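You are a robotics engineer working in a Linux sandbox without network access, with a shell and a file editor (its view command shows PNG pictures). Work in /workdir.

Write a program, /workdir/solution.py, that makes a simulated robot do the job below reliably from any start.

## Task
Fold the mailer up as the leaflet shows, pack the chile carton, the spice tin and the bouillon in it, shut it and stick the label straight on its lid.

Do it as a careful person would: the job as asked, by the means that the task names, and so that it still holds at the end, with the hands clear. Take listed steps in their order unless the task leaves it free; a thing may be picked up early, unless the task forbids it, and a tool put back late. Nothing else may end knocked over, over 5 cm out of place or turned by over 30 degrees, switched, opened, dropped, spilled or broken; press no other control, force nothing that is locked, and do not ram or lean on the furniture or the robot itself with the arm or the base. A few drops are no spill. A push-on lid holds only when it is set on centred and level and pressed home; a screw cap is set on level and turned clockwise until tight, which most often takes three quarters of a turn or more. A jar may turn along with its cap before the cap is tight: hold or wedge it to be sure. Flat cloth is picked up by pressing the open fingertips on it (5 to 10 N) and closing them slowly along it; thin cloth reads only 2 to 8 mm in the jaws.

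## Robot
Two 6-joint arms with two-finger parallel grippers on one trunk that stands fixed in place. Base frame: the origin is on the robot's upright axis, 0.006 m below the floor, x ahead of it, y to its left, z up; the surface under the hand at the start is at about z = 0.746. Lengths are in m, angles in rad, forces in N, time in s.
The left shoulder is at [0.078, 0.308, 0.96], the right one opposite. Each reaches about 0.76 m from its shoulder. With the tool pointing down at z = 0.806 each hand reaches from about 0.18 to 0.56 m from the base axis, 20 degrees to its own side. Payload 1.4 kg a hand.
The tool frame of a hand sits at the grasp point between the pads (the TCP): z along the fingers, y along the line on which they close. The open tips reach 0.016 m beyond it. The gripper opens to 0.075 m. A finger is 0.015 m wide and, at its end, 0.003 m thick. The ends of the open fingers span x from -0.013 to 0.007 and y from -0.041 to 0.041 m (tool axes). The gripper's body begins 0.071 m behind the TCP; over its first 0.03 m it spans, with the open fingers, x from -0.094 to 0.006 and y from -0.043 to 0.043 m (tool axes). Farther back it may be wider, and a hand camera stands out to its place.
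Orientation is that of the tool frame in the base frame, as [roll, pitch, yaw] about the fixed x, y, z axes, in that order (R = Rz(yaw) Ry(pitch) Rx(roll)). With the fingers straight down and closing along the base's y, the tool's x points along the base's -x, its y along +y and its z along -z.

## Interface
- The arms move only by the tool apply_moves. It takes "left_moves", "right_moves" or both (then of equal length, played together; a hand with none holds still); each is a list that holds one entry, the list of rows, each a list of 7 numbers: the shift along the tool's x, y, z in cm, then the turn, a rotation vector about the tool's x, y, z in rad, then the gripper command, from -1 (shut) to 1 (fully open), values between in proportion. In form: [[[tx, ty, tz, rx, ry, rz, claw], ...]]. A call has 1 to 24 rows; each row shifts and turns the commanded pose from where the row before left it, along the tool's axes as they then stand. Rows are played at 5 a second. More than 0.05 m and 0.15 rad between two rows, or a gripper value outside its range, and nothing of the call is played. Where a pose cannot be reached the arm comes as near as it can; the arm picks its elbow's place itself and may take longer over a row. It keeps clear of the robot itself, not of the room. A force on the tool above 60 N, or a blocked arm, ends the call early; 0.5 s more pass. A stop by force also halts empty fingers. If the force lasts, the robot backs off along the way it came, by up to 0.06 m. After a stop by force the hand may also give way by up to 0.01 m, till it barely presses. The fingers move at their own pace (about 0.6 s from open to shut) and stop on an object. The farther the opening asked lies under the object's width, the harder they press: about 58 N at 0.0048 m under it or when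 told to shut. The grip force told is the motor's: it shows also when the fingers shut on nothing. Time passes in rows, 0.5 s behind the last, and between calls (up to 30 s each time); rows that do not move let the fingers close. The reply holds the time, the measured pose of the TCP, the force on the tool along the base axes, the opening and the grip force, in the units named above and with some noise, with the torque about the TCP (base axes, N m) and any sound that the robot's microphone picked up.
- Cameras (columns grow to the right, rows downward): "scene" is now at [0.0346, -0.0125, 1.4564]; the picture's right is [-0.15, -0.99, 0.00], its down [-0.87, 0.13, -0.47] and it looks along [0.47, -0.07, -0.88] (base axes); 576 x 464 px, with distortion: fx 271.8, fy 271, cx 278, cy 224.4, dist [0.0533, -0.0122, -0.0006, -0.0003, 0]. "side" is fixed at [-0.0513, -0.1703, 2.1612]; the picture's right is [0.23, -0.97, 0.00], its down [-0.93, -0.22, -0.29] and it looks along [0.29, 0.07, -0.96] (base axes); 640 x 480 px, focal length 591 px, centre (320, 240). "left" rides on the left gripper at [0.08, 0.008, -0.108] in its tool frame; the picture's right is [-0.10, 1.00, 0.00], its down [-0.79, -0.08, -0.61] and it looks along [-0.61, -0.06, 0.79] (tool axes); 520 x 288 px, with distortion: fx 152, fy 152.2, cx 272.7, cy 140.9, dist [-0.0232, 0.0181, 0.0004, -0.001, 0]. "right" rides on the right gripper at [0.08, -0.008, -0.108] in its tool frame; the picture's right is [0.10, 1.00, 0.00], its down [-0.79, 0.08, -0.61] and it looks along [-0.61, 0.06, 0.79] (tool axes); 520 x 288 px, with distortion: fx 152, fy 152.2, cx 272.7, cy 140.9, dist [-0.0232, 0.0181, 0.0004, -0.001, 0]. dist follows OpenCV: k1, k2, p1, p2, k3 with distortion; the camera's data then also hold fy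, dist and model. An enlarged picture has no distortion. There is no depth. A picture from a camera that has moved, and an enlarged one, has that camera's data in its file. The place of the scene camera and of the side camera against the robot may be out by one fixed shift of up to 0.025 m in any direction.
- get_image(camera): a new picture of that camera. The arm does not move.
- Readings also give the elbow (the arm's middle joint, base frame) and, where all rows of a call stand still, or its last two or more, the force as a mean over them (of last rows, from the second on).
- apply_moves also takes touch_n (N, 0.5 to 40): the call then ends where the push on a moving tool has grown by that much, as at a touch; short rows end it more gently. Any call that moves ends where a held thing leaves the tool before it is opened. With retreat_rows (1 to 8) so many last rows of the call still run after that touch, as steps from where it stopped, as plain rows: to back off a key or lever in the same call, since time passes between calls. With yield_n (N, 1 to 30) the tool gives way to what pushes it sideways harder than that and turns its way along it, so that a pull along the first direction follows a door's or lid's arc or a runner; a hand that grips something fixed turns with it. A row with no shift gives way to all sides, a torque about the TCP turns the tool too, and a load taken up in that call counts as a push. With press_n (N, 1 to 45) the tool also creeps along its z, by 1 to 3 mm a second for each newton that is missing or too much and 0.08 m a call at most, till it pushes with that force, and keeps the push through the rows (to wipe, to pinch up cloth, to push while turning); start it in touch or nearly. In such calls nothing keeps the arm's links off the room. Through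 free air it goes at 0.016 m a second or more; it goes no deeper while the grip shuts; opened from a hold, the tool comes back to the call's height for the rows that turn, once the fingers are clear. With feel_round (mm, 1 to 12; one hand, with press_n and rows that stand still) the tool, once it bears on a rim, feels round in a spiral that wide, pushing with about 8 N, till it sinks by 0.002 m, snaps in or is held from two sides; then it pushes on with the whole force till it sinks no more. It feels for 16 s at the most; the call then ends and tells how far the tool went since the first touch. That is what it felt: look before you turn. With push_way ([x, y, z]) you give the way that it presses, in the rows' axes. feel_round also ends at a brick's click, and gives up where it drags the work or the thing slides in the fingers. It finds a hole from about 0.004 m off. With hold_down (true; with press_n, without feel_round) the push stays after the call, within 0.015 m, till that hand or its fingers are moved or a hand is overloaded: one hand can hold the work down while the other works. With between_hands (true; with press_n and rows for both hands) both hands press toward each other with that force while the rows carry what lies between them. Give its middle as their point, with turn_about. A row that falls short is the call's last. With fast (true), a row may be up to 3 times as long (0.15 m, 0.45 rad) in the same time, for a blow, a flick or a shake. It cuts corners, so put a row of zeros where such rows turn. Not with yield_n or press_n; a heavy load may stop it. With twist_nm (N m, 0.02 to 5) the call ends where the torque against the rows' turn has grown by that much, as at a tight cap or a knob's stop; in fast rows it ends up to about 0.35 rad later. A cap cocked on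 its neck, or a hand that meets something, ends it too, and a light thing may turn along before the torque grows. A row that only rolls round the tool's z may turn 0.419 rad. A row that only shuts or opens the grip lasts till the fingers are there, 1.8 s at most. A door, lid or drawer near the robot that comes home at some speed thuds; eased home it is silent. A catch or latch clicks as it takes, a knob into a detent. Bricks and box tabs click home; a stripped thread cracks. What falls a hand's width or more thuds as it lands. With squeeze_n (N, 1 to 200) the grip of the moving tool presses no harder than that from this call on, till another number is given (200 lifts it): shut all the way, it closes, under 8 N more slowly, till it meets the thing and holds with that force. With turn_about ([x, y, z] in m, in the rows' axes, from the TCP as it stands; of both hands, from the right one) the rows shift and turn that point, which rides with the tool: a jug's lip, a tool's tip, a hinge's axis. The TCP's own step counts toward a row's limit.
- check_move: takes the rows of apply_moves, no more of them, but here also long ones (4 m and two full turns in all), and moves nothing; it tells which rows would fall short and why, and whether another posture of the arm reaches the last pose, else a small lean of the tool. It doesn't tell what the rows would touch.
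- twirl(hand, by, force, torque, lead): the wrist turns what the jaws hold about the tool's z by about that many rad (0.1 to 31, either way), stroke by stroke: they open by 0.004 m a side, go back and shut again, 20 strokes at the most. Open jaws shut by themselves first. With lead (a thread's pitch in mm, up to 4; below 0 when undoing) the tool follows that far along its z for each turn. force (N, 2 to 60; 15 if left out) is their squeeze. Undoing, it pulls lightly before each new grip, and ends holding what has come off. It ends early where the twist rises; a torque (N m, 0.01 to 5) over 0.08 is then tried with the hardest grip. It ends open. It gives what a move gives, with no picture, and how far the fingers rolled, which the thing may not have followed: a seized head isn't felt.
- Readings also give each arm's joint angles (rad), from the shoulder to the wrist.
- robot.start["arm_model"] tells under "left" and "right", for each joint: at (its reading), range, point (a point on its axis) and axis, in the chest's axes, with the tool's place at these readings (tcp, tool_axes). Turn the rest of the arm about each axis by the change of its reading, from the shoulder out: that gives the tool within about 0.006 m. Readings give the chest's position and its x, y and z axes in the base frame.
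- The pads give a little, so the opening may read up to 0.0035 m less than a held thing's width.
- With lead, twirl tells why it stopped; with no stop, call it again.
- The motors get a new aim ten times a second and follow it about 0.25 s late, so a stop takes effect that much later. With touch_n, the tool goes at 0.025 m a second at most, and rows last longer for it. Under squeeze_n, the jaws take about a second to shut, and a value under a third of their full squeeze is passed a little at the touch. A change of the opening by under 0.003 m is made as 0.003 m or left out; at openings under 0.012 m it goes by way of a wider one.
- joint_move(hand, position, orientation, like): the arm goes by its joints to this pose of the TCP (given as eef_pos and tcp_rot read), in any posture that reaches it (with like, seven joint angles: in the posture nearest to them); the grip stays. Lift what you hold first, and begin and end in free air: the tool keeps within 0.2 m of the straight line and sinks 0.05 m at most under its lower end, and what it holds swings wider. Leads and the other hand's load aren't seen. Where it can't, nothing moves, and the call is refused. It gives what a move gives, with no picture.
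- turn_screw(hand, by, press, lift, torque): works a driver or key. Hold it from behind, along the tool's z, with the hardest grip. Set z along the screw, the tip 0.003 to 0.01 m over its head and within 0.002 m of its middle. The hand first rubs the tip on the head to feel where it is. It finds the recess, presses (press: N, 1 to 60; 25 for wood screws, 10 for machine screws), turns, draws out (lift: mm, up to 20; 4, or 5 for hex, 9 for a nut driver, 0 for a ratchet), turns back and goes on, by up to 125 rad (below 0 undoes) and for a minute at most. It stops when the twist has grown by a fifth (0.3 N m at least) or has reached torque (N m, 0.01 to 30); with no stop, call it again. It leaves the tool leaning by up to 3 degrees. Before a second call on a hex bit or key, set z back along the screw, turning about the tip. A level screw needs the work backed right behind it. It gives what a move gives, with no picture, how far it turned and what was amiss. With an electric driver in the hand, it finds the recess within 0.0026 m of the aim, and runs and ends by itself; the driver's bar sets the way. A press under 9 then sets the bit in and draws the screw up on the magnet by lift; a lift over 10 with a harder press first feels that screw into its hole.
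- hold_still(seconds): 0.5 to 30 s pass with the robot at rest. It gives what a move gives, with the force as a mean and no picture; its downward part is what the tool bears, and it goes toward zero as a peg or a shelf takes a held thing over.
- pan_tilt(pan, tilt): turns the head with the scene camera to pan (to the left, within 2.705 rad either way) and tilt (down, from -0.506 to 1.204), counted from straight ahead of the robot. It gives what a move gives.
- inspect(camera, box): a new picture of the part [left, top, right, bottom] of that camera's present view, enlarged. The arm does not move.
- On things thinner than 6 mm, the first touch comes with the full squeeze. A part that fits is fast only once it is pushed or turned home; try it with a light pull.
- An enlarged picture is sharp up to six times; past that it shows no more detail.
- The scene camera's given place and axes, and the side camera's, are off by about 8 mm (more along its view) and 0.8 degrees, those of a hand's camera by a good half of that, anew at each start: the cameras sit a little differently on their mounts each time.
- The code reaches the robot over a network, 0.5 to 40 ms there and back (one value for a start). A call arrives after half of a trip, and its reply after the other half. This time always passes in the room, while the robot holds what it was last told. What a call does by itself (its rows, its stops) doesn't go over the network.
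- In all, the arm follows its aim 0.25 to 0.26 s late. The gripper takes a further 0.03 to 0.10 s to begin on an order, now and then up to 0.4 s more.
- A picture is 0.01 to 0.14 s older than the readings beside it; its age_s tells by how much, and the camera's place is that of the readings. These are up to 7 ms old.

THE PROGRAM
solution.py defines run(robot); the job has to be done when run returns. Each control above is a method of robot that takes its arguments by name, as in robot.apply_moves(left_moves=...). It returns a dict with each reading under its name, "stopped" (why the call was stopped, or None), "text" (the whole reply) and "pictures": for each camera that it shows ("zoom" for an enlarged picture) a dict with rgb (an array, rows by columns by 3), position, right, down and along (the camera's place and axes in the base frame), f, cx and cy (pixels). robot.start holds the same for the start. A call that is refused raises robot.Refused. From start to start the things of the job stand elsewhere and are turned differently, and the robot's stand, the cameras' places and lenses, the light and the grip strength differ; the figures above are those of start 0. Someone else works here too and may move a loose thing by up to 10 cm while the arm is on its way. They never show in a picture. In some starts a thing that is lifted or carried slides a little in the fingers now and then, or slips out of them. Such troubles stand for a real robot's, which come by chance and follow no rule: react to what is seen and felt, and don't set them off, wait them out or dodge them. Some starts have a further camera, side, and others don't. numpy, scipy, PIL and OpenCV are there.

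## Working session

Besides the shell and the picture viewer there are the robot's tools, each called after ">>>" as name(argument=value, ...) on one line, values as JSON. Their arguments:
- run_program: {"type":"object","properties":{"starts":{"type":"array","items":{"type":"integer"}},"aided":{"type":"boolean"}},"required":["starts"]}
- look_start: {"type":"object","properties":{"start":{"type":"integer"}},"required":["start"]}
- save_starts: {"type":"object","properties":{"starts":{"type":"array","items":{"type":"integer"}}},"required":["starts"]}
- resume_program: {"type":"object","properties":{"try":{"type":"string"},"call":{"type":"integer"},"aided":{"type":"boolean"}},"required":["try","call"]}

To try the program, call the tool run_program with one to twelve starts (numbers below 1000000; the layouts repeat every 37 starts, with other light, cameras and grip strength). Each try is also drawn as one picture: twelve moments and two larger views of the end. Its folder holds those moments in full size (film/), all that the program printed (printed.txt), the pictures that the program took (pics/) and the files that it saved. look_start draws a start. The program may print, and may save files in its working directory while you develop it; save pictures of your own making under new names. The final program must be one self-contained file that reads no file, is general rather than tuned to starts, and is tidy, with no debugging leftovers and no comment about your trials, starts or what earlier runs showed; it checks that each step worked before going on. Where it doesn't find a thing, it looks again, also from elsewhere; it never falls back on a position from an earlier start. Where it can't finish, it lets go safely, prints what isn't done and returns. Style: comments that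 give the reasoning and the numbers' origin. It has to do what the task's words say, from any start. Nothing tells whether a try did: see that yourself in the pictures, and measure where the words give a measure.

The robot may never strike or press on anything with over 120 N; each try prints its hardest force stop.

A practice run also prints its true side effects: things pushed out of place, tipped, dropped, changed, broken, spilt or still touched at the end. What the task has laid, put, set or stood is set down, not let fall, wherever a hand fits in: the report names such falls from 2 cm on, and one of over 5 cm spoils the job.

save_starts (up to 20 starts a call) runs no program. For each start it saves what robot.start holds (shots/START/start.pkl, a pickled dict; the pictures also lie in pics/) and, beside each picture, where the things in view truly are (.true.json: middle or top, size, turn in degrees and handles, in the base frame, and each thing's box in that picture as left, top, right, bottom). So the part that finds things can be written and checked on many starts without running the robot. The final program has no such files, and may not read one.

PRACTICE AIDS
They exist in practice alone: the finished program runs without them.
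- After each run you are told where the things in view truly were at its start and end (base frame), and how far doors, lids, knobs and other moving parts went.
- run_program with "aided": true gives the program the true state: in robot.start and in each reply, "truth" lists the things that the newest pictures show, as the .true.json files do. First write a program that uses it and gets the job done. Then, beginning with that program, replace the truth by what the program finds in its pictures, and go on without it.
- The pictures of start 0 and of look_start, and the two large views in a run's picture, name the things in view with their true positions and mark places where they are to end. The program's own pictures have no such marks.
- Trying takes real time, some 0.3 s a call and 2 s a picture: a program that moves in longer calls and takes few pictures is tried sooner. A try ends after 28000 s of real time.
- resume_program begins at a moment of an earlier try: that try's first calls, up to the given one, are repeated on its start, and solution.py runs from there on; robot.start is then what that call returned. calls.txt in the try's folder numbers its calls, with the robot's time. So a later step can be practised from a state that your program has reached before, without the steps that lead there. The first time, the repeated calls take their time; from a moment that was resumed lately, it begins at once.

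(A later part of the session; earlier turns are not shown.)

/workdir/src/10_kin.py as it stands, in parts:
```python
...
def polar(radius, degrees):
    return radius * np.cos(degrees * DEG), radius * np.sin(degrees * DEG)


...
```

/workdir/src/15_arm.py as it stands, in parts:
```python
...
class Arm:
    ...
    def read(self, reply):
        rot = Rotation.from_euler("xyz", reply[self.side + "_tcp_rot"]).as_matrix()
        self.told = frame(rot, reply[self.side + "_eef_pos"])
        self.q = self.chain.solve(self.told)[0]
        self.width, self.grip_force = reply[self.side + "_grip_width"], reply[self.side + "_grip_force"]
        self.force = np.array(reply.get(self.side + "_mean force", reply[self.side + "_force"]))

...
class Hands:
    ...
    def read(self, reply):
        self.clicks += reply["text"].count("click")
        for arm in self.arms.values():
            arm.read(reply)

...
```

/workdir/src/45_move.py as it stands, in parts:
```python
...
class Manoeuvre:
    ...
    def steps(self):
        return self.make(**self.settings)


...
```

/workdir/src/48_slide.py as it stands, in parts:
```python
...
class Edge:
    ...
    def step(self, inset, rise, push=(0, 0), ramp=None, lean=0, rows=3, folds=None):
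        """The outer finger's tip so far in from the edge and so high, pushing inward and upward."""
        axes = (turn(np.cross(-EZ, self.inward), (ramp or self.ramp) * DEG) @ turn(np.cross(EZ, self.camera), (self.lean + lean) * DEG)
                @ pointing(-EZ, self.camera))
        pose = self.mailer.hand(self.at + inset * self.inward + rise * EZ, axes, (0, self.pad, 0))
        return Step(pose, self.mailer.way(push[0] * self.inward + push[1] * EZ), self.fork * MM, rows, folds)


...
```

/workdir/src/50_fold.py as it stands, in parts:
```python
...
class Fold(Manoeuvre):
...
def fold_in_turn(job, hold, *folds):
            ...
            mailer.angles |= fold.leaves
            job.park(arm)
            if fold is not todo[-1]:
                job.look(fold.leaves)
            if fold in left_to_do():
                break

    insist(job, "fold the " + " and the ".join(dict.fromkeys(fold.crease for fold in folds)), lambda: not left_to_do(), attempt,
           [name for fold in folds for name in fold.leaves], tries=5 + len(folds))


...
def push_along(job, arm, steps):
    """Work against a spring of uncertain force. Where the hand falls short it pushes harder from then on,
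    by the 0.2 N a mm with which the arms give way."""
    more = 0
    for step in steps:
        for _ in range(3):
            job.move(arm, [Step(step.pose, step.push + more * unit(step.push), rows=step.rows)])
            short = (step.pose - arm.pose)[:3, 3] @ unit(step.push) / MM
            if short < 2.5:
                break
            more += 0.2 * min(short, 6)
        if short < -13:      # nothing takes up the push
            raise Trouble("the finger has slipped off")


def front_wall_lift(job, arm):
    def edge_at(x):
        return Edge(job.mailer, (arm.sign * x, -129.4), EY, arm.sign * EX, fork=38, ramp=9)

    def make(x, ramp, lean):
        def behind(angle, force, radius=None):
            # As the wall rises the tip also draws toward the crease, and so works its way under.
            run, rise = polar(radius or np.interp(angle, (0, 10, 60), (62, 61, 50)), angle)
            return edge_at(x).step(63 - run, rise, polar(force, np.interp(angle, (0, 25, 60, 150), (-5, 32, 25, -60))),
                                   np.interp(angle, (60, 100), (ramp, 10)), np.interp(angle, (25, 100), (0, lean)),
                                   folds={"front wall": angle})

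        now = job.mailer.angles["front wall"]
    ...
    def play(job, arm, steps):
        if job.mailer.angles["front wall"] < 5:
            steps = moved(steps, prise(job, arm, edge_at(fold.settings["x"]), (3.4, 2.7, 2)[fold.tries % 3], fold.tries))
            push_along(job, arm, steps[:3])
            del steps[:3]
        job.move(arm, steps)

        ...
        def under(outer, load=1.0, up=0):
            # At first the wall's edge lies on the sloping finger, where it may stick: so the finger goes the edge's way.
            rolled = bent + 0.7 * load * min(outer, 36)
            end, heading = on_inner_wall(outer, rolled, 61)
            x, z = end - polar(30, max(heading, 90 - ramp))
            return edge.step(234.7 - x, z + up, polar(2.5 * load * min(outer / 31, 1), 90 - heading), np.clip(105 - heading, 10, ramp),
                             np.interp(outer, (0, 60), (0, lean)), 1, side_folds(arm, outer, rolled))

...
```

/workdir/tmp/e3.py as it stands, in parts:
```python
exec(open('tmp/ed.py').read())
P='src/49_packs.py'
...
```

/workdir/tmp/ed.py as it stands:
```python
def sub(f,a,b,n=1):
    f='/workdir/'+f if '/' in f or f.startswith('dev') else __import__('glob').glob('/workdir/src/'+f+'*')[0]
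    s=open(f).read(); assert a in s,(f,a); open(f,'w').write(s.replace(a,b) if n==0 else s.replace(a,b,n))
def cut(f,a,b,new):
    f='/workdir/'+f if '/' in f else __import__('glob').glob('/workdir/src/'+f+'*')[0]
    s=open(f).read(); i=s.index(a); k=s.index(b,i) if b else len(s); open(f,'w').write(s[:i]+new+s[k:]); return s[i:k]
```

```bash
cd /workdir && for s in 70 49 46 68 45 25; do echo "== $s"; grep "^TIP" runs/092_start$s/log.txt | grep -v ":115\|:66" | sed 's/TIP //;s/ f[-0-9]*,/ f/;s/slid/s/' | awk '{printf "%s; ", $0} END{print ""}' | sed 's/; in/\nin/g;s/\.[0-9] F/ F/g' | cut -c1-900; done
```

```text
== 70
in r60.4 a0 F0.3 s2/-0 f-5,0
in r55.5 a2 F-0.0 s0/-0 f-10,16
in r67.4 a-0 F1.3 s-1/-0 f-9,10; 25 r60.7 a22 F22.3 s2/-0 f-6,-5; 3:40 r60.7 a35 F35.0 s5/-2 f-5,-2; 3:55 r59.3 a44 F44.6 s8/-3 f-6,0; 3:70 r56.7 a49 F51.3 s11/-4 f-9,1; 3:90 r49.5 a82 F82.2 s11/-4 f-7,1; 3:110 r48.3 a103 F103.8 s11/-4 f-6,4; 3:128 r47.8 a123 F126.3 s11/-4 f-5,5; 3:144 r46.9 a136 F140.0 s11/-4 f-7,11; 3:144 r46.8 a137 F140.9 s11/-4 f-4,9; 3:90 r52.4 a77 F84.2 s11/-4 f1,-1; 3:70 r57.4 a55 F83.9 s11/-4 f1,-1; 
== 49
in r62.1 a0 F1.2 s1/0 f-6,4; 25 r62.9 a24 F24.9 s1/0 f-8,-3; 1:40 r62.4 a36 F36.2 s1/0 f-7,0; 1:55 r54.0 a66 F67.5 s1/0 f-4,-1; 1:70 r53.8 a80 F82.3 s1/0 f-4,-4; 1:90 r54.6 a102 F105.5 s1/0 f-5,0; 1:110 r54.6 a118 F121.7 s1/0 f-6,1; 1:128 r53.7 a131 F135.7 s1/0 f-6,6; 1:144 r53.1 a138 F143.2 s1/0 f-7,13; 1:144 r53.0 a141 F146.9 s1/0 f-6,10; 1:90 r52.6 a89 F92.2 s1/0 f1,-1; 1:70 r52.9 a68 F87.6 s1/0 f2,-1; 
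== 46
in r58.7 a0 F1.1 s-1/0 f-5,1; 25 r58.7 a23 F20.2 s-1/-0 f-7,-4; 1:40 r59.6 a34 F31.9 s-1/-0 f-7,0; 1:55 r58.9 a43 F40.2 s-1/-0 f-9,2; 1:70 r57.4 a46 F43.0 s-1/-0 f-12,2; 1:90 r56.5 a50 F48.6 s-0/-0 f-14,6; 1:110 r55.6 a43 F43.0 s-0/-0 f-14,8; 1:128 r56.2 a26 F28.7 s4/-2 f-13,4; 1:144 r56.1 a17 F21.5 s6/-2 f-16,11; 1:144 r57.0 a17 F21.5 s7/-3 f-16,11; 1:90 r58.6 a41 F42.3 s7/-3 f-2,0; 1:70 r59.7 a38 F39.0 s7/-3 f0,-2; 2:0 r63.7 a1 F20.3 s-1/-0 f-4,5; 2:10 r58.8 a10 F20.2 s-1/-0 f0,-2; 2:25 r56.8 a23 F27.3 s-1/-0 f-1,-4; 2:40 r55.2 a48 F48.9 s-1/-0 f-5,1; 2:55 r54.2 a70 F68.9 s-1/-0 f-4,1; 2:70 r54.5 a85 F83.3 s-1/-0 f-5,-2; 2:90 r55.5 a106 F106.3 s-1/-0 f-5,0; 2:110 r55.4 a121 F122.6 s-1/-0 f-5,1; 2:128 r54.2 a133 F135.5 s-1/-0 f-6,5; 2:144 r53.0 a139 F141.4 s-1/-0 f-6,11; 2:144 r53.2 a141 F144.1 s-1/-0 f-5,8; 2:90 r49.1 a89 F91.9 s-1/-0 f2,0; 2:70 r49.6 a68 F85.8 s-1/-0 f3,0; 
== 68
in r60.9 a0 F1.2 s0/-0 f-6,5; 25 r60.3 a21 F19.6 s0/-0 f-7,-4; 1:40 r60.5 a31 F30.0 s0/-0 f-6,-2; 1:55 r59.9 a39 F37.4 s0/-0 f-8,0; 1:70 r58.5 a43 F41.9 s0/-0 f-12,2; 1:90 r49.5 a94 F93.8 s0/-0 f-6,1; 1:110 r49.7 a118 F120.6 s0/-0 f-6,1; 1:128 r48.8 a132 F135.4 s0/-0 f-7,6; 1:144 r47.9 a139 F141.4 s0/-0 f-7,11; 1:144 r48.0 a141 F144.0 s0/-0 f-6,9; 1:90 r47.2 a86 F89.4 s0/-0 f1,-1; 1:70 r48.7 a66 F85.8 s0/-0 f2,-1; 
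== 45
in r59.8 a-0 F0.8 s0/0 f-7,3; 25 r60.3 a23 F22.9 s0/-0 f-6,-5; 1:40 r60.1 a35 F33.9 s0/-0 f-7,-2; 1:55 r59.4 a43 F42.1 s0/-0 f-10,2; 1:70 r58.3 a42 F41.3 s0/-0 f-13,4; 1:90 r57.2 a43 F42.7 s0/-0 f-13,5; 1:110 r56.3 a40 F40.4 s0/-0 f-15,6; 1:128 r55.8 a25 F27.3 s0/-0 f-16,5; 1:144 r56.2 a18 F22.3 s0/-0 f-17,11; 1:144 r56.2 a18 F22.2 s0/-0 f-16,11; 1:90 r57.5 a39 F41.1 s0/-0 f-2,-1; 1:70 r58.0 a37 F39.0 s0/-0 f0,-1; 2:0 r67.7 a-0 F19.0 s-0/0 f-6,9; 2:10 r59.2 a11 F19.0 s-0/0 f0,-1; 2:25 r57.6 a27 F31.0 s-0/0 f0,-4; 2:40 r56.5 a45 F46.4 s-0/0 f-7,2; 2:55 r54.7 a72 F71.0 s-0/0 f-4,1; 2:70 r56.0 a92 F92.2 s-0/0 f-6,0; 2:90 r57.0 a108 F109.0 s-0/0 f-6,0; 2:110 r56.9 a122 F123.7 s-0/0 f-6,0; 2:128 r56.4 a133 F136.0 s-0/0 f-7,5; 2:144 r55.9 a140 F142.7 s-0/0 f-5,10; 2:144 r55.9 a143 F146.1 s-0/0 f-5,9; 2:90 r50.9 a88 F89.5 s-0/0 f2,0; 2:70 r52.8 a65 F87.1 s-0/0 f2,-1; 
== 25
in r60.3 a1 F1.1 s1/-0 f-6,1
in r60.4 a0 F4.5 s2/-0 f-6,4; 25 r59.3 a27 F28.9 s2/-0 f-5,-5; 2:40 r58.5 a40 F41.1 s2/-0 f-6,0; 2:55 r54.3 a56 F56.9 s2/-1 f-5,0; 2:70 r54.1 a89 F89.7 s2/-1 f-6,1; 2:90 r55.1 a104 F106.2 s2/-1 f-6,-1; 2:110 r55.2 a120 F123.4 s2/-1 f-6,1; 2:128 r54.1 a132 F136.5 s2/-1 f-7,6; 2:144 r53.3 a139 F143.2 s2/-1 f-6,12; 2:144 r53.2 a141 F145.7 s2/-1 f-5,9; 2:90 r50.0 a85 F87.4 s2/-1 f2,0; 2:70 r50.4 a64 F86.8 s2/-1 f2,0; 
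```

```bash
cd /workdir && python3 - <<'E'
exec(open('tmp/ed.py').read())
sub('50','''            # As the wall rises the tip also draws toward the crease, and so works its way under.
            run, rise = polar(radius or np.interp(angle, (0, 10, 60), (62, 61, 50)), angle)
            return edge_at(x).step(63 - run, rise, polar(force, np.interp(angle, (0, 25, 60, 150), (-5, 32, 25, -60))),
                                   np.interp(angle, (60, 100), (ramp, 10)), np.interp(angle, (25, 100), (0, lean)),
                                   folds={"front wall": angle})
''','''            # Friction keeps the edge at the very tip up to about 50 degrees, and a level push would only jam it there.
            # After that the tip draws toward the crease.
            run, rise = polar(radius or np.interp(angle, (0, 10, 40, 70), (62, 61, 56, 50)), angle)
            return edge_at(x).step(63 - run, rise, polar(force, np.interp(angle, (0, 25, 45, 70, 150), (-5, 32, 40, 24, -60))),
                                   np.interp(angle, (60, 100), (ramp, 10)), np.interp(angle, (25, 100), (0, lean)),
                                   5 if force and angle > 25 else 3, {"front wall": angle})
''')
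sub('50','''            push_along(job, arm, steps[:3])
            del steps[:3]
''','''            push_along(job, arm, steps[:5])
            del steps[:5]
''')
sub('50','if short < -13: ','if short < -22: ')
sub('50','tries=5 + len(folds))','tries=7 + len(folds))')
E
grep -h "aim " runs/092_start*/log.txt | grep " w" | awk '{print $6}' | tr '\n' ' '; echo; grep -c " aim " runs/092_start*/log.txt; cat src/60_lid.py
```

```text
runs/092_start25/log.txt:0
runs/092_start45/log.txt:0
runs/092_start46/log.txt:0
runs/092_start49/log.txt:0
runs/092_start68/log.txt:0
runs/092_start70/log.txt:0
# ------------------------------------------------------------------- the lid

def flap_turn(job, arm, name, farthest, rest, **free):
    """Take a flap of the lid between the fingers and turn it: a push against its unbroken crease would fold the lid instead."""
    mailer = job.mailer

    def make(x, lean, y=291, give=0):
        def at(angle, off=0, load=0, **more):
            folds = {name: angle, "lid": mailer.angles["lid"] - give * load}
            rot = turn(EZ, -arm.sign * lean * DEG) @ pointing(-EY, arm.sign * EX)
            pose = mailer.pose @ mailer.folded(folds)[name] @ frame(rot, np.array([arm.sign * x, y, 0]) * MM)
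            # The tuck flap would take the lid along, so that is pushed back meanwhile, by `give` degrees.
            return Step(pose @ frame(pos=-off * MM * EZ), mailer.way((give and 2.2 + give / 13) * load * EY), folds=folds, **more)

        now = mailer.angles[name]
        *turning, last = (at(angle, load=1, opening=0) for angle in np.linspace(now + 30, farthest + 6 * fold.tries, 4))
        return [at(now, 55, opening=0.06), at(now), *turning, *last.held(5), at(rest), at(rest, opening=0.04, rows=4), at(rest, 55)]

    def play(job, arm, steps):
        job.move(arm, steps[:1])
        job.grip(arm, 30)
        job.move(arm, steps[1:])
        arm.holding = False

    fold = Fold(arm, make, {name: 70}, {name: rest}, rest - 12, play, lean=(70, 30, 90), **free)
    return fold


def wing_push(job, arm):
    """Push a wing farther round by its middle. It is to rest square: under 85 degrees it would catch on the side wall,
    and over 100 it would come down on the packs."""
    mailer, name = job.mailer, arm.side + " lid wing"

    def make(**leans):
        def behind(angle, load=0.0, off=0):
            # The lid gives way to the push, and the finger has to follow or it would slide past the crease.
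            folds = {name: angle, "lid": mailer.angles["lid"] + load * np.interp(angle, (60, 95, 150), (9, 0, -7 - deeper))}
            wing = mailer.folded(folds)[name]
            at = carry(wing, np.array([arm.sign * np.interp(angle, (40, 100), (134, 129)), 200, -6]) * MM) / MM
            return Step(mailer.hand(at, swayed(arm, leans, angle / 160), (0, 0, off)), mailer.way(2.2 * load * wing[:3, 2]), 0,
                        3, folds | {name: max(angle, now)})

        now = mailer.angles[name]
        deeper = min(0.6 * fold.tries, 1.2) * np.clip(92 - now, 0, 18)       # a degree of the lid makes about one of the wing's rest
        *pushes, last = (behind(angle, min((angle - now) / 35, 1)) for angle in np.linspace(now + 15, 158, 7))
        return [behind(now - 25, off=45), behind(now - 25), *pushes, *last.held(8), behind(125, 0.4), behind(75), behind(70, off=45)]

    def play(job, arm, steps):
        job.move(arm, steps)
        fold.least = max(90 - 3 * fold.tries, 82)      # the pictures tell a wing's angle only to some degrees

    fold = Fold(arm, make, {name: 12}, {name: 90}, 95, play, **swaying(out=(55, 20, 85), back=(0, -25, 45), spin=(0, -90, 130)))
    return fold


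def lid_flaps(job):
    # Resting at about 64 degrees, the tuck flap will press on the front wall from within and so hold the lid shut.
    flap = job.easiest(flap_turn(job, arm, "tuck flap", 115, 64, x=(55, 0, 62), give=(10, 1, 20)) for arm in (job.right, job.left))[1]
    for arm, first in ((job.other(flap.arm), []), (flap.arm, [flap])):      # once bent, the flap is in the holding arm's way
        wing = flap_turn(job, arm, arm.side + " lid wing", 68, 40, x=(126, 122, 130), y=(212, 200, 222))
        # The front wall is locked by now: holding it with a lean outward would tip the box.
        fold_in_turn(job, partial(by_front_wall, upright=91, force=20), *first, wing, wing_push(job, arm))


def flap_guide(job, arm):
    """Bring the lid down with its corner between the open fingers: the rear tip bears on the lid and the front one bends the
    tuck flap. The flap's end comes level with the front wall at 64 degrees of the lid, and passes behind it if bent by over 103."""
    mailer = job.mailer
    now, rest = mailer.angles["lid"], mailer.angles["tuck flap"]

    def make(x, out):
        def on(lid, flap, behind, ahead, off=0, gap=None):
            """The tips are `behind` and `ahead` of the crease, the front one maybe `off` the flap; or the rear one is a `gap` from it."""
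            folds = {"lid": lid, "tuck flap": flap}
            top, face = (mailer.folded(folds)[name] for name in folds)
            rear, front = (carry(panel, np.array([arm.sign * x, 259 + y, -1.5 - z]) * MM) for panel, y, z in ((top, -behind, 0), (face, ahead, off)))
            gap = rear - front if gap is None else gap
            # The pushes that balance both creases (N m): the flap's takes 0.08 and 0.0025 a degree, the lid's 0.01 a degree up to 0.3,
            # and more as the wings begin to rub.
            on_flap = 0 if off else (0.08 + 0.0025 * (flap - rest)) / (ahead * MM)
            moment = min(0.01 * (lid - now), 0.3) + np.interp(lid, (45, 70), (0, 0.15))
            on_lid = max(moment / MM - on_flap * (ahead + polar(129.5, flap)[0]), 0) / (129.5 - behind)
            rot = turn(EX, np.arctan2(gap[2], gap[1])) @ leaning(arm, out, 0, 90)
            return Step(mailer.hand((front + gap / 2) / MM, rot, (6, 0, 0)), mailer.way(on_lid * top[:3, 2] + on_flap * face[:3, 2]),
                        np.linalg.norm(gap), 3, folds)

        # At first the front tip works alone, and the lid follows by about half of what the flap is bent.
        first, second = (on(max(now, min(now + lid, 54)), rest + flap, 0, 44, off, 0.066 * EY) for lid, flap, off in ((0, 0, 2), (10, 24, 0)))
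        bending = [on(max(lid, now, min(now + 22, 54)), *more) for lid, *more in (
            (22, 100, 20, 44), (30, 103, 24, 45), (38, 106, 28, 45), (44, 112, 32, 44), (50, 118, 37, 42), (56, 120, 40, 41),
            (62, 120, 40, 39), (68, 118, 40, 37), (74, 111, 40, 34))]
        shut = on(92, 90, 20, 0, 20)
        return [*moved([first], 0.03 * EZ), first, second, *bending, on(78, 100, 35, 15, 15),
                *Step(shut.pose, -11 * EZ, shut.opening, 8, shut.folds).held(8), shut, *moved([shut], 0.05 * EZ)]

    return Manoeuvre(arm, make, {"tuck flap": 45, "lid": 45, "front wall": 12}, x=(15, -10, 55), out=(25, 0, 50))


def stop_finger(job, arm, end, x):
    """Set the shut fingers against the front wall (`end` is -1) or the back wall (1), in line with a push that would slide the box."""
    def make(x, out, back, spin):
        return [Step(job.mailer.hand((x, end * y, z), leaning(arm, out, back, spin)), opening=0, rows=3) for y, z in ((90, 75), (90, 44), (71, 44))]

    return Manoeuvre(arm, make, dict.fromkeys(("lid", "back wall", "front wall"), 25),
                     x=(x, x - 25, x + 25), out=(40, 0, 75), back=(10 - 10 * end, -20, 45), spin=(70, -90, 130))


def lid_press(job, arm):
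    """Press the lid's front edge down."""
    def make(x, out, back, spin):
        above, on, down, off = (job.mailer.hand((arm.sign * x, *at), leaning(arm, out, back, spin)) for at in (
            (-42, 140), (-48, 85), (-50, 65), (-50, 140)))
        return [Step(above, opening=0), Step(on, -4 * EZ, rows=8, folds={"lid": 82}), Step(down, rows=6, folds={"lid": 92}),
                *Step(down, -11 * EZ, rows=3, folds={"lid": 92}).held(8), Step(down, NO_PUSH, rows=3, folds={"lid": 92}), Step(off, rows=5)]

    return Manoeuvre(arm, make, dict.fromkeys(PANELS, 15), x=(0, -10, 60), out=(10, 0, 50), back=(5, -10, 35), spin=(20, -60, 130))


def tuck_in(job):
    """The box is light: the guiding hand first draws it forward and later pushes it back, unless the other hand is in the way."""
    def guided(steps, end, later=[]):
        above, near, on = job.steps_for(stop_finger(job, other, end, arm.sign * guide.settings["x"]), [Step(arm.goal), *steps, *later])
        job.reach(other, above)
        job.move(other, [near, on], rest=0)
        axes, leads[other] = mailer.pose[:3, :3].T, np.zeros(3)
        for step in steps:
            job.bear_on({arm: step, other: on}, {arm: np.diag((0.6, 1, 1)) @ axes, other: axes[1:2]}, leads)
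            if np.linalg.norm((step.pose - arm.pose)[:3, 3]) > 0.014 and np.linalg.norm(leads[arm]) > 0.025:
                raise Trouble("the lid has caught on a wall")
        for step in later:
            job.rub({arm: step, other: on})
        job.move(other, [near], rest=0)

    guide, mailer, leads = job.easiest(flap_guide(job, arm) for arm in (job.right, job.left))[1], job.mailer, {}
    arm, other, before = guide.arm, job.other(guide.arm), mailer.angles["lid"]
    job.reach(arm, guide.steps()[0])
    job.look_if_still()
    steps, job.steadying = guide.steps(), other
    job.move(arm, steps[:1])
    job.hands.settle(arm)
    change = next(count for count, step in enumerate(steps[1:], 2) if step.folds["lid"] >= 38)      # only then is there room behind the lid
    try:
        job.move(arm, steps[1:2], rest=0)
        if change > 2:
            guided(steps[2:change], -1)
            job.park(other)
            job.look()
            mailer.angles |= steps[change - 1].folds
            steps = guide.steps()
        guided(steps[change:12], 1, steps[12:])
    except Trouble:     # the lid's corner is still between the fingers, and would be dragged along
        job.rub({arm: Step(arm.pose, NO_PUSH, 0.075, 4)})
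        job.rub({arm: Step(frame(steps[0].pose[:3, :3], (*arm.pose[:2, 3], job.room.table + 0.24)), rows=12)})
        mailer.angles |= {"lid": max(before, 0.55 * mailer.angles["lid"]), "tuck flap": 70}
        raise
    mailer.angles |= {"lid": 91, "tuck flap": 90}


def keep_shut(job):
    """The pictures tell the lid's angle only to some degrees, so it is pressed at least once."""
    press = job.easiest(lid_press(job, arm) for arm in (job.left, job.right))[1]
    insist(job, "shut the lid", lambda: press.performed and job.mailer.angles["lid"] > 86, lambda: job.perform(press), ["lid"])


def shutting(job):
    def attempt():
        if job.mailer.angles["lid"] < 25:      # farther down, the lid covers the front wall by which the mailer is held
            lid_flaps(job)
        tuck_in(job)

    # Unless the flap holds it from within, the lid springs back to about 60 degrees.
    insist(job, "tuck in the flap", lambda: job.mailer.angles["lid"] > 76, attempt, ["lid", "tuck flap"], tries=4)
    job.hiding = []
    job.covered |= {"tuck flap", "left lid wing", "right lid wing"}
    job.mailer.angles |= {"left lid wing": 90, "right lid wing": 90}
    keep_shut(job)
```

```bash
cd /workdir && grep -n "^==\|While\|Giv" runs/089_start100/log.txt | cut -c1-120; awk '$1+0>=535 && $1+0<=880' runs/089_start100/log.txt | grep -v recheck | sed 's/ \(CAR\|TIN\|BOU\)[-0-9,\/]*//g;s/ f[-0-9]*,[-0-9,]*//g;s/ w[0-9./]*//' | grep -E "look|MAI|lid|L[0-9]" | grep -v "guided" | cut -c1-110 | head -70
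```

```text
16:== getting_ready call 101 t125 cpu10
75:== front_wall call 193 t286 cpu21
105:== back_wall call 242 t404 cpu38
133:== ears call 306 t574 cpu84
208:== sides call 409 t789 cpu115
271:>> While trying to pack the bouillon: stopped in row 3 (left hand): the held thing left the tool; the commanded pose
294:== packing call 533 t992 cpu141
387:== lid_flaps call 725 t1473 cpu196
445:>> While trying to tuck in the flap: the mailer has moved.
537 by_front_wall r25,-67,36 e1,-5,-4 | MAI401,46,740/-88/0
540 look 0.98 -0.8,2.0/0.0
542 play l-126,67,145 e-1,0,-4 | MAI401,47,740/-88/0
549 look 0.98 0.1,2.2/-0.1
554 play l-149,20,155 e1,-2,-2 | MAI403,44,740/-89/0 lid-7 Lw86
558 insist r26,-68,117 e-4,3,-1 | lid-1.5
562 look 0.98 -0.9,1.6/-0.2
566 by_front_wall r25,-66,36 e2,-4,-5 | MAI401,45,740/-89/0
569 look 0.98 0.1,2.1/-0.3
574 play l-147,24,160 e0,-1,-4 | MAI402,44,740/-90/0 lid-7 Lw97
576 insist r27,-68,31 e2,-2,-4 | MAI401,44,740/-90/0
578 insist r27,-68,116 e-3,4,-1 | lid-1.3
582 look 0.98 -0.5,1.6/0.0
586 by_front_wall l-56,-66,36 e-1,-3,-4 | MAI400,43,740/-90/0
595 play r102,40,209 e-1,-1,-1 | MAI405,43,740/-90/0 lid0.0 tuck63
599 look 0.97 -0.9,2.2/-0.0 Lw97+5
608 look 0.98 -0.3,1.7/-0.0
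613 play r150,22,155 e1,0,0 | MAI409,46,740/-88/0 lid-7 Rw80
614 attempt travel | lid-1.4
615 insist l-58,-73,32 e1,3,-1 | MAI408,46,740/-88/0
622 look 0.98 -0.6,1.8/-0.0
627 by_front_wall l-55,-67,36 e-1,-3,-5 | MAI407,46,740/-88/0
635 play r147,23,159 e0,0,-1 | MAI413,50,740/-85/0 lid-7
636 attempt travel | lid-1.3
637 insist l-56,-68,31 e-2,-1,-4 | MAI411,49,740/-86/0
644 look 0.97 -0.7,2.0/-0.0
649 by_front_wall l0,-67,36 e-3,-2,-3 | MAI410,49,740/-86/0
652 look 0.97 -0.8,2.1/-0.2
657 play r148,24,159 e1,1,-3 | MAI416,57,740/-83/0 lid-9
659 insist l-2,-67,33 e-5,0,-3 | MAI413,57,740/-83/0
661 insist l-2,-67,118 e-1,4,0 | lid-1.2
666 look 0.95 -0.1,1.9/-0.2
671 by_front_wall l0,-67,36 e-2,-4,-3 | MAI411,56,740/-83/0
679 play r148,24,159 e0,1,-3 | MAI417,63,740/-80/0 lid-9
683 insist l-2,-67,118 e0,4,1 | lid-1.3
688 look 0.95 -0.2,1.6/-0.1
695 drag r0,-66,38 e-2,-3,-3 | MAI416,63,740/-80/0
696 drag r47,-92,38 e0,-2,-3 | MAI400,4,740/-87/0
708 by_front_wall l0,-66,36 e0,-4,-5 | MAI396,3,740/-87/0
711 look 0.96 -0.4,2.1/-0.1
716 play r148,24,159 e1,0,-1 | MAI402,7,740/-84/0 lid-9
718 insist l0,-67,31 e1,-1,-4 | MAI399,7,740/-84/0
720 insist l0,-67,116 e1,2,1 | lid-1.2
725 look 0.95 0.3,1.6/-0.3
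731 tuck_in l-10,67,221 e0,-1,-2 | MAI400,7,740/-84/0
751 look 0.88 -0.2,1.2/-0.9 tuck89+17
789 look 0.95 tuck102+11 Lw95-8
790 tuck_in travel | MAI382,-16,740/-80/0 lid79 tuck98
792 look 0.75 -6.0,5.6/-5.4 lid79-7 tuck98+9 Lw95-8
795 look 0.92 tuck98+14 Lw95-8
796 insist l-13,-7,113 e5,-3,-6 | MAI381,-17,740/-80/0 lid69 tuck102
797 insist travel | MAI380,-5,740/-83/0
800 look 0.93 lid69-17 tuck102-29 Lw95-4
801 tuck_in travel | lid51 tuck73
803 look 0.90
808 tuck_in r10,-40,124 e1,-4,0 | MAI381,-5,740/-83/0 lid54
851 look 0.94 tuck101+11 Lw97-8 Rw89+6
855 insist l0,-50,140 e-1,-1,-2 | MAI372,-15,740/-83/0 lid52 tuck74
856 insist travel | MAI382,-3,740/-88/0
860 insist travel | MAI370,-27,740/-81/0 lid55
863 insist l0,-50,140 e2,2,-5 | MAI366,-28,740/-80/0
864 insist travel | MAI365,-27,740/-80/0
867 look 0.95 -0.5,-0.4/-0.8
868 insist travel | MAI354,-41,740/-75/0
871 insist l0,-50,140 e0,2,-3 | MAI354,-44,740/-74/0 tuck57
```

```bash
cd /workdir && W=135 ./tk 100 726 880 | awk 'NR<=200' | awk '{ if ($2=="guided" && $0 !~ /lid|tuck|M[0-9]/) next; print }' | head -80; tail -5 runs/089_start100/printed.txt | cut -c1-200; sed -n '/    def look(/,/    def find/p' src/47_job.py
```

```text
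729 l-10,67,251 e-2,-3,-2
731 l-10,67,221 e0,-1,-2 M400,7/-84/0
734 guided r-13,-71,44 e-2,1,0 M403,7/-84/0
735 guided l-10,37,194 e-1,0,-5 r-13,-71,44 e-1,1,-1 M403,10/-84/0 lid9 tuck90
738 guided l-9,2,173 e-4,2,-4 r-13,-71,44 e-1,0,-1 M402,12/-84/0 lid21 tuck99
739 guided l-9,-10,160 e-3,7,1 r-13,-71,44 e-1,0,-1 M401,11/-84/0 lid24 tuck105
740 guided l-9,-14,155 e-2,11,5 r-13,-71,44 e-1,0,-1 M401,9/-84/0
741 guided l-9,-18,151 e0,14,8 r-13,-71,44 e-1,-1,-1 M401,8/-84/0 tuck108
742 guided l-9,-22,147 e0,17,11 r-13,-71,44 e-1,-1,-2 M401,7/-84/0
743 guided l-9,-35,130 e3,14,14 w47.9/3 r-13,-71,44 e-1,-2,-3 M402,5/-84/0 lid35 tuck104 Ri90 Rw86
744 guided l-10,-33,127 e2,10,2 r-13,-71,44 e0,-2,-4 M417,8/-84/0 lid48 tuck91
745 guided l-11,-30,133 e-2,6,-2 r-13,-71,44 e0,-3,-4 M415,13/-83/0 Rt89
746 guided l-10,-27,140 e-5,2,-7 r-13,-71,44 e0,-3,-4 M413,14/-83/0
747 guided r-12,-90,44 e4,-2,-4 M413,15/-83/0
751 look 0.88 -0.2,1.2/-0.9 tuck89+17
753 guided r-10,71,44 e4,1,-4 M411,14/-84/0
754 guided l-9,-27,133 e-5,-6,-7 r-10,71,44 e2,9,-2 M419,18/-86/0
755 guided l-8,-20,135 e-6,-9,-14 r-10,65,44 e4,16,-1 M420,18/-87/0 lid52 tuck98
756 guided l-7,-16,140 e-7,-12,-18 r-10,58,44 e5,20,1 M419,17/-88/0
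757 guided l-6,-12,145 e-8,-13,-19 r-10,54,44 e6,23,2 M417,16/-89/0 lid49 tuck104
758 guided l-6,-14,134 e-10,-12,-18 r-10,50,44 e7,25,1 M416,16/-90/0 lid54 tuck112
759 guided l-5,-13,135 e-11,-13,-22 r-10,47,44 e7,26,2 M415,16/-91/0
762 guided l0,-13,132 e-16,-15,-24 w43.2/2 r-10,47,44 e8,26,2 lid57
765 guided l4,-11,133 e-19,-16,-26 w43.6/2 r-10,47,44 e8,27,2 M415,15/-91/0
766 guided l4,-15,124 e-18,-12,-23 r-10,45,44 e8,29,2 lid61 tuck123 Lw94
767 guided l5,-18,122 e-18,-11,-22 r-10,43,44 e9,29,2 M413,14/-90/0
768 guided l5,-22,113 e-18,-8,-21 w40.6/3 r-10,43,44 e10,30,2 M414,13/-90/0 lid66
770 guided l6,-29,109 e-18,-4,-19 w40.6/2 r-10,43,44 e9,29,2 M413,13/-90/0
771 guided l7,-31,108 e-18,-3,-18 w40.6/3 r-10,43,44 e9,29,2 M413,13/-89/0
772 guided l7,-35,99 e-18,1,-13 w43.9/2 r-10,43,44 e9,29,2 lid68 tuck120
773 guided l7,-39,95 e-18,4,-12 w43.9/3 r-10,43,44 e9,30,2 M414,12/-89/0
774 guided l7,-43,93 e-17,7,-10 w43.9/2 r-10,43,44 e9,30,2 M413,12/-89/0
775 guided l7,-45,91 e-16,8,-9 w43.9/3 r-10,43,44 e9,29,2 M413,12/-88/0 lid71
776 guided l-10,-52,83 e0,-1,-6 r-10,71,44 e2,0,0 M405,13/-86/0 lid80 tuck98
777 guided l-10,-64,63 e9,19,12 w44.9/17 r-10,71,44 e2,1,0 M412,2/-86/0 tuck107
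779 guided l-10,-64,63 e10,19,12 w44.9/17 r-10,71,44 e2,1,0 M413,2/-86/0
780 guided l-10,-64,63 e12,21,15 w44.9/16 r-10,71,44 e2,1,0 M413,1/-86/0
781 guided l-10,-64,113 e-10,-5,-15 r-10,71,44 e2,1,0 M396,13/-86/0 lid73 tuck102
783 insist l-10,-64,143 e6,6,4
784 insist travel Rw89
785 insist r-10,90,74 e0,3,-5
789 look 0.95 tuck102+11 Lw95-8
easiest llap_guide -10,0 plate:17 lid:4 F:2
travel strain l 0,81,81 lid:42 tuck:39
790 travel M382,-16/-80/0 lid79 tuck98
792 look 0.75 -6.0,5.6/-5.4 lid79-7 tuck98+9 Lw95-8
795 look 0.92 tuck98+14 Lw95-8
>> While trying to tuck in thelap: the mailer has moved.
796 insist l-13,-7,113 e5,-3,-6 M381,-17/-80/0 lid69 tuck102
797 insist travel M380,-5/-83/0
800 look 0.93 lid69-17 tuck102-29 Lw95-4
801 travel lid51 tuck73
803 look 0.90
804 r10,-40,154 e2,-1,-2
808 r10,-40,124 e1,-4,0 M381,-5/-83/0 lid54
810 guided l15,71,44 e-2,-1,-7 M377,-5/-83/0
811 guided r10,-28,104 e-1,3,0 l15,71,44 e1,6,-6 M386,-4/-85/0 lid61 tuck89
813 guided r10,-33,104 e1,7,-1 l15,62,44 e-1,12,-6 M383,-4/-83/0
814 guided r10,-33,104 e1,6,-1 l15,60,44 e-1,14,-6 M382,-4/-83/0
815 guided r10,-46,117 e7,0,-3 l15,58,44 e0,11,-6 M378,-8/-80/0 tuck96
816 guided r8,-43,119 e7,-2,-8 l15,58,44 e0,12,-6 M379,-8/-81/0 tuck100
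817 guided r7,-41,122 e4,0,-3 l15,58,44 e0,14,-5 M380,-5/-84/0
818 guided r6,-41,120 e5,0,-3 l15,58,44 e0,14,-5 M380,-5/-83/0
819 guided r6,-39,118 e3,0,-4 l15,58,44 e0,14,-5 M381,-4/-84/0 tuck104
820 guided r6,-36,117 e2,-1,-4 l15,58,44 e1,15,-5 M382,-4/-85/0
821 guided r6,-32,115 e2,-3,-5 l15,58,44 e1,15,-5 tuck108
822 guided r6,-27,114 e3,-2,-6 l15,58,44 e1,17,-5 M383,-4/-85/0 tuck115
824 guided r6,-27,114 e3,-3,-6 l15,53,44 e1,20,-5 M383,-4/-84/0
825 guided r6,-27,111 e3,-4,-7 l15,53,44 e1,20,-5 M382,-4/-84/0 lid63
826 guided r6,-24,113 e3,-6,-9 l15,53,44 e1,20,-5 M383,-4/-84/0
827 guided r6,-22,115 e5,-7,-10 l15,53,44 e1,20,-5 M383,-5/-83/0
828 guided r6,-26,106 e9,-8,-10 l15,53,44 e1,20,-5 M383,-7/-82/0 lid67 tuck112
831 guided r3,-19,114 e10,-14,-18 l15,53,44 e1,21,-5 M384,-6/-82/0
832 guided r3,-23,104 e13,-13,-18 l15,51,44 e0,22,-5 M382,-7/-81/0 lid72
835 guided r-2,-21,109 e17,-15,-22 w42.2/2 l15,51,44 e0,22,-5 M383,-7/-81/0
836 guided r-3,-25,100 e17,-11,-19 l15,51,44 e0,22,-5 lid74
838 guided r10,-52,82 e2,-1,-5 l15,71,44 e0,-1,-1 M373,-7/-83/0 lid80 tuck98
839 guided r10,-64,62 e-4,18,13 w44.6/15 l15,71,44 e0,-1,-1 M378,-1/-83/0 tuck107
842 guided r10,-64,62 e-5,20,14 w44.6/15 l15,71,44 e0,0,-1 M378,0/-83/0
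843 guided r10,-64,112 e9,-7,-12 l15,71,44 e0,0,-1 M366,-7/-83/0 lid74 tuck101
While trying to pack the bouillon: stopped in row 3 (left hand): the held thing left the tool; the commanded pose is now the measured one.
While trying to tuck in the flap: the mailer has moved.
                                                                                                                                                                                                        
    def look(self, expected={}):
        """Measure the mailer's place and creases. `expected` are the angles of those that were just worked.
        From above alone, heights are uncertain: so parked hands also look, from the sides."""
        mailer = self.mailer
        mailer.angles |= expected
        standing = {flap.name for flap in raised_flaps(mailer)} | set(expected)
        creases = [name for name in PANELS if name in standing - self.covered and "wall top" not in name]
        unsure = [name for name in creases if name in expected or expected and "wing" in name]      # a touch will turn a wing
        cameras = [None] + [arm for arm in (self.left, self.right) if creases and self.parked(arm)]
        before, fits = {name: self.seen_angles[name] for name in creases}, []
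        for count, guess in enumerate(Mailer(mailer.pose, mailer.angles | angles) for angles in ({}, {}, before)):
            if count:
                guess.pose = seek_mailer(self.eyes.view(), guess, (place_of(guess.pose), (0.15, 0.15, 60 * DEG)))[1]
            space = around(np.vstack([guess.corners(), Mailer(guess.pose, guess.angles | before).corners()]), 0.03)
            views = [self.eyes.view(camera, space) for camera in cameras]
            for view in views:
                view.open *= 1 if view is views[0] else 0.6     # the hands' places are known less well
                for corners in self.hiding:
                    view.open *= 1 - view.paint([(carry(guess.pose, corners), 1)])
            fits.append(fit_mailer(views, guess, creases, unsure))
            if fits[-1][0] > 0.85:
                break
        match, seen = max(fits, key=lambda fit: fit[0])
        if match < 0.72:
            raise Trouble("the mailer does not look as it should")
        for thing in self.room.things.values():
            if mailer.encloses(thing.pose[:3, 3]):
                thing.pose = seen.pose @ inverse(mailer.pose) @ thing.pose
        mailer.pose, mailer.angles, self.seen_angles = seen.pose, seen.angles, dict(seen.angles)

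    def look_if_still(self):
        """Look again once a hand has arrived: someone may have moved the mailer meanwhile."""
        before = self.mailer.pose
        self.look()
        if np.linalg.norm(place_of(inverse(before) @ self.mailer.pose) * (1, 1, 0.1)) > 0.012:
            raise Trouble("the mailer has moved")


def insist(job, what, done, act, creases=(), tries=3):
    """Do a step, and again as long as the pictures do not show it done. `creases` are those that it may move."""
    for _ in range(tries):
        if done():
            return
        try:
            act()
        except Trouble as trouble:
            print(f"While trying to {what}: {trouble}.")
        job.withdraw(job.left, job.right)
        job.look({name: job.mailer.angles[name] for name in creases})
    if not done():
        raise Trouble(f"could not {what}")


def survey(job):
    """Find everything roughly, with the hands out of the view."""
    job.hands.move({arm: Step(job.rest_pose(arm), opening=0) for arm in (job.left, job.right)}, pace=0.04, by_joints=True)
    job.hands.robot.pan_tilt(pan=0, tilt=1.05)
    job.wait(1)
    for camera in job.lookouts():
        score, job.mailer.pose = seek_mailer(job.eyes.view(camera), job.mailer, ANYWHERE)
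        if score > 0.65:
            break
    else:
        raise Trouble("the flat mailer is not to be seen")
    job.find_leaflet()
    job.find("label feeder")
    job.park(job.left, job.right)


def viewing_poses(job, arm, count):
    """Poses of a hand, as varied as those it will work in, from which its camera sees much of the blank's outline."""
    random, poses = job.random, []
    outline, view = carry(job.mailer.pose, EDGE_POINTS), job.eyes.view(arm)
    for _ in range(4000):
        along = np.multiply(random.uniform((-0.5, -0.4, -1), (0.8, 1, -1)), (1, arm.sign, 1))
        at = random.uniform((0.27, -0.24, 0.065), (0.54, 0.03, 0.13)) * (1, arm.sign, 1) + job.mailer.pose[:3, 3] * (0, 0.6, 1)
        pose = frame(pointing(along, turn(EZ, arm.sign * random.uniform(-1.2, 2.4)) @ -EX), at)
        shown = view.shows(view.project(outline, pose @ arm.mount), 10) & (np.linalg.norm(outline - at, axis=1) < 0.32)
        if shown.sum() > 130 and sum(job.strains(arm, [Step(pose)]).values()) == 0:
            poses.append(pose)
        if len(poses) == count:
            break
    return poses


def photograph_blank(job, arm):
    """Shots of the blank for fit_errors, and where the fingers' end shows in them."""
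    poses, shots, views, correction = viewing_poses(job, arm, 18), [], [], NO_MOVE
    while poses:
        job.travel(arm, poses.pop(np.argmin([np.abs(arm.roughly(pose)[0] - arm.aim).max() for pose in poses])), rest=2)
        view = job.eyes.view(arm)
        view.pose = view.told @ correction
        views.append(view)
        spread = locate_camera(view, job.mailer)
        if spread is not None:
            correction = inverse(view.told) @ view.pose
            shots.append((arm, arm.q, arm.way, inverse(job.mailer.pose) @ view.pose, spread))
    job.park(arm)
    if len(shots) < 10:
        raise Trouble(f"the {arm.side} camera does not show the flat mailer clearly")
    corner = np.array([5.5, 0, -0.5]) * MM      # the fingers' foremost point as the camera sees them
    return shots, (corner, view.ray(finger_apex(views, view.project(corner, arm.mount))))


def calibrate(job):
    """The fingertips are up to 20 mm from where they are read, and the card's edge is 3 mm high. So the flat blank serves
    as a pattern to measure the errors of both arms and of the head's camera."""
    mailer, arms = job.mailer, (job.left, job.right)
    job.look()
    before = mailer.corners()
    taken = {arm: photograph_blank(job, arm) for arm in arms}
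    job.look()
    if np.abs(mailer.corners() - before).max() > 2 * MM:
        raise Trouble("the mailer was moved while it served as a pattern")
    measured = fit_errors([shot for arm in arms for shot in taken[arm][0]], mailer.pose, {arm: taken[arm][1] for arm in arms})
    mailer.pose, job.eyes.fix = measured, measured @ inverse(mailer.pose) @ job.eyes.fix
    for arm in arms:
        arm.goal = arm.true_pose(arm.aim, arm.way)
    view = job.eyes.view(points=around(mailer.corners(), 0.02))
    if locate_camera(view, mailer) is None:
        raise Trouble("the head's camera does not show the flat mailer clearly")
    job.eyes.fix = view.pose @ inverse(job.eyes.whole["scene"].told)
    table = mailer.pose[2, 3] - CARD / 2
    for thing in job.room.things.values():
        thing.pose = shifted(thing.pose, (table - job.room.table) * EZ)
    job.room.table, job.room.slack = table, 0


def getting_ready(job):
    survey(job)
    insist(job, "measure the arms' errors", lambda: job.room.slack == 0, lambda: calibrate(job))
    job.find_leaflet()
    for name in ("label feeder", *PACKS):
        job.find(name)
    job.park(job.left, job.right)
```

View /workdir/runs/089_start100/film.png

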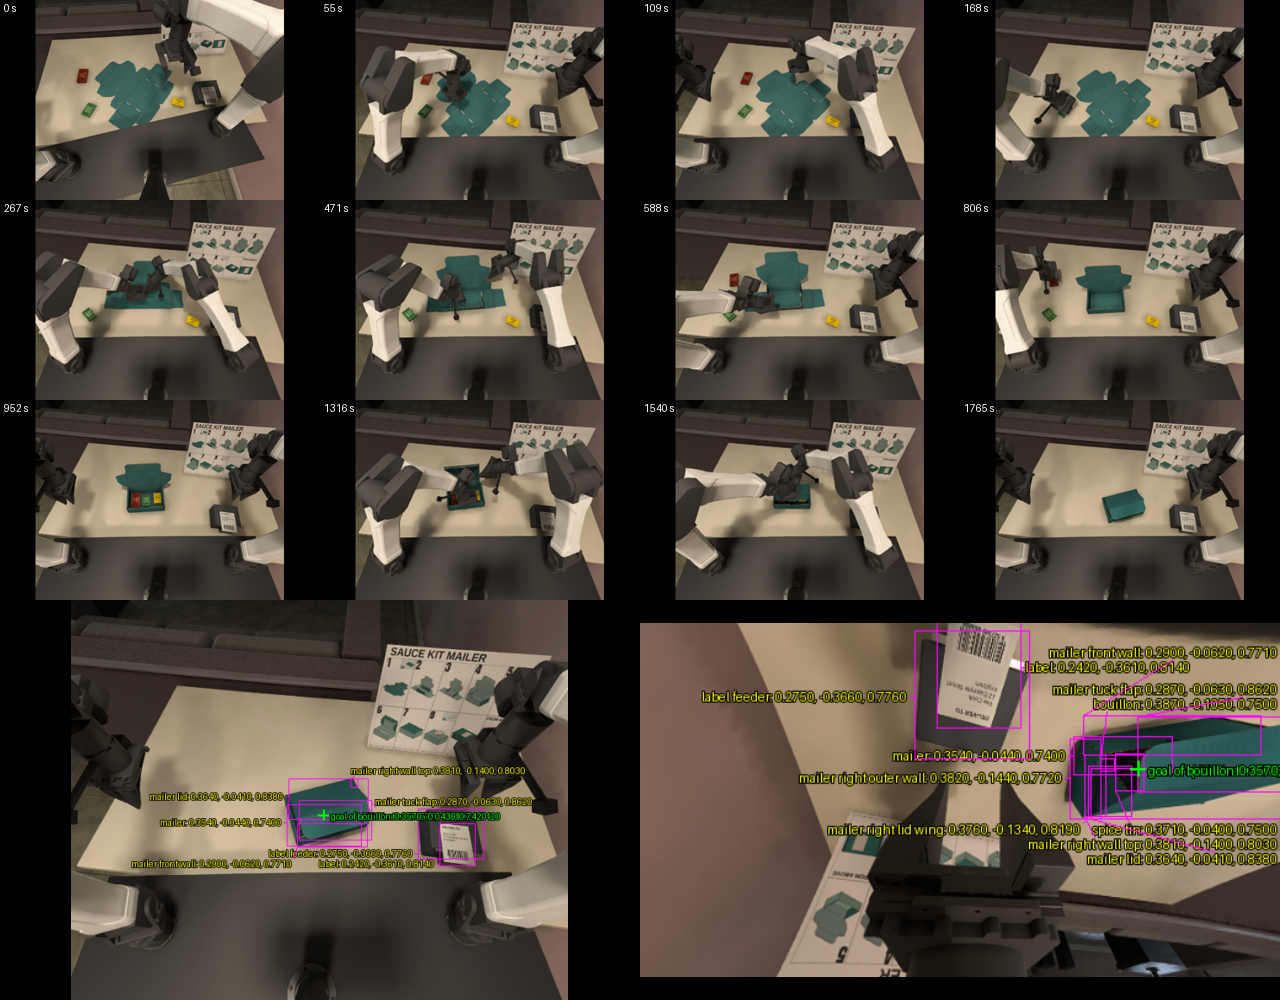

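```bash
cd /workdir && grep -o "^[0-9]* .*\(BOU\|CAR\|TIN\)[-0-9,/]*" runs/089_start100/log.txt | awk '$1>440 && $1<545' | sed 's/ .*|/ /' | tail -12; sed -n 268,294p runs/089_start100/log.txt | cut -c1-140; grep -o "^[0-9]*\|[LR]w-\?[0-9]*\( \|$\)" runs/089_start100/log.txt | tr '\n' ' ' | grep -o "[0-9]* [LR]w[0-9]*" | tail -12 | tr '\n' ';'; ls runs/089_start100/pics | tail -30 | tr '\n' ' '; grep -n "" runs/089_start100/calls.txt | sed -n 786,797p | cut -c1-80
```

```text
498  MAI397,54,740/-87/0 CAR401,115,751/-180/0 TIN399,52,750/-178/0 BOU413,-15,750/-177/0
514  MAI403,49,740/-89/0 CAR408,110,751/178/0 TIN405,48,750/-179/0 BOU417,-20,750/-179/0
515  MAI404,48,740/-89/0 CAR409,109,751/178/0 TIN405,47,750/-179/0 BOU417,-21,750/-179/0
516  MAI404,47,740/-89/0 CAR409,108,751/178/0 TIN406,46,750/-180/0 BOU417,-22,750/-179/0
517  CAR410,108,751/179/0 TIN406,46,750/-179/0 BOU418,-22,749/-179/0
518  MAI405,47,740/-89/0 BOU415,-18,750/-179/0
519  MAI405,47,740/-88/0 BOU415,-18,749/-179/0
521  TIN407,46,750/-179/0 BOU415,-15,749/-179/0
522  TIN406,46,750/-179/0 BOU413,-14,750/-179/0
523  TIN407,46,750/-179/0
525  MAI404,46,740/-88/0 CAR408,107,751/179/0 TIN405,45,750/-179/0 BOU412,-15,750/-179/0
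537  MAI401,46,740/-88/0 CAR406,107,751/179/0 TIN404,45,750/-178/0 BOU410,-15,750/-179/0
499 picked_up l60,24,25 e1,0,0 f0,0,0 |
travel strain picked_up l 101,101,0
502 picked_up l258,-135,5 e0,-2,2 f0,0,1 |
>> While trying to pack the bouillon: stopped in row 3 (left hand): the held thing left the tool; the commanded pose is now the measured one
503 insist l258,-135,5 e-1,-2,0 f0,0,1 |
504 insist l258,-135,5 e-1,-2,0 f-1,-1,1 |
505 insist l258,-135,90 e2,1,-4 f2,0,0 |
510 look 0.92
512 recheck bouillon None True 0.96 err -2,0,-3/-1
easiest l pack_pick 41,5,0 Rbe:4 Ro:11 Rt:7 Rw:2 spice tin:6 Rfe:2 Ri:2
514 hold l-100,0,66 e4,2,3 f0,0,3 | MAI403,49,740/-89/0 CAR408,110,751/178/0 TIN405,48,750/-179/0 BOU417,-20,750/-179/0
515 hold l-100,0,66 e4,2,1 f-2,-1,16 | MAI404,48,740/-89/0 CAR409,109,751/178/0 TIN405,47,750/-179/0 BOU417,-21,750/-179/0 F89
516 draw_along travel | MAI404,47,740/-89/0 CAR409,108,751/178/0 TIN406,46,750/-180/0 BOU417,-22,750/-179/0
517 draw_along r70,14,15 e2,-5,4 f1,-2,7 | CAR410,108,751/179/0 TIN406,46,750/-179/0 BOU418,-22,749/-179/0
518 draw_along r57,0,15 e8,1,5 f-1,2,2 | MAI405,47,740/-89/0 BOU415,-18,750/-179/0
519 draw_along r51,-1,15 e11,2,4 f4,-2,6 | MAI405,47,740/-88/0 BOU415,-18,749/-179/0
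520 draw_along r47,-2,15 e14,3,5 f4,-2,6 |
521 draw_along r44,-3,15 e15,3,5 f4,-2,5 | TIN407,46,750/-179/0 BOU415,-15,749/-179/0
522 draw_along r57,0,90 e-2,1,-2 f0,0,-1 | TIN406,46,750/-179/0 BOU413,-14,750/-179/0
523 insist r57,0,120 e-3,2,-1 f0,1,-1 | TIN407,46,750/-179/0
525 insist l-100,0,96 e7,4,6 f0,-1,-2 | MAI404,46,740/-88/0 CAR408,107,751/179/0 TIN405,45,750/-179/0 BOU412,-15,750/-179/0
529 look 0.97 -0.6,1.7/-0.1
530 recheck bouillon None True 0.91 err -1,0,-3/-0
531 recheck chile carton None True 0.94 err 3,-1,6/1
532 recheck spice tin None True 0.90 err -2,0,-1/1
533 recheck bouillon None True 0.90 err -1,0,-3/-0
== packing call 533 t992 cpu141
546 Lw37;554 Lw86;574 Lw97;605 Rw37;613 Rw80;743 Rw86;766 Lw94;784 Rw89;845 Lw97;865_zoom.json 865_zoom.png 866_zoom.json 866_zoom.png 913_zoom.json 913_zoom.png 914_zoom.json 914_zoom.png 915_zoom.json 915_zoom.png 921_zoom.json 921_zoom.png 922_zoom.json 922_zoom.png 923_zoom.json 923_zoom.png 929_zoom.json 929_zoom.png 930_zoom.json 930_zoom.png 931_zoom.json 931_zoom.png 937_zoom.json 937_zoom.png 938_zoom.json 938_zoom.png 939_zoom.json 939_zoom.png 940_zoom.json 940_zoom.png 786:786 1592.8 s apply_moves
787:787 1592.8 s inspect
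788:788 1592.9 s inspect
789:789 1592.9 s inspect
790:790 1604.8 s apply_moves
791:791 1604.8 s inspect
792:792 1604.8 s inspect
793:793 1605.0 s get_image
794:794 1605.2 s inspect
795:795 1605.2 s inspect
796:796 1607.0 s apply_moves
797:797 1611.1 s apply_moves
```

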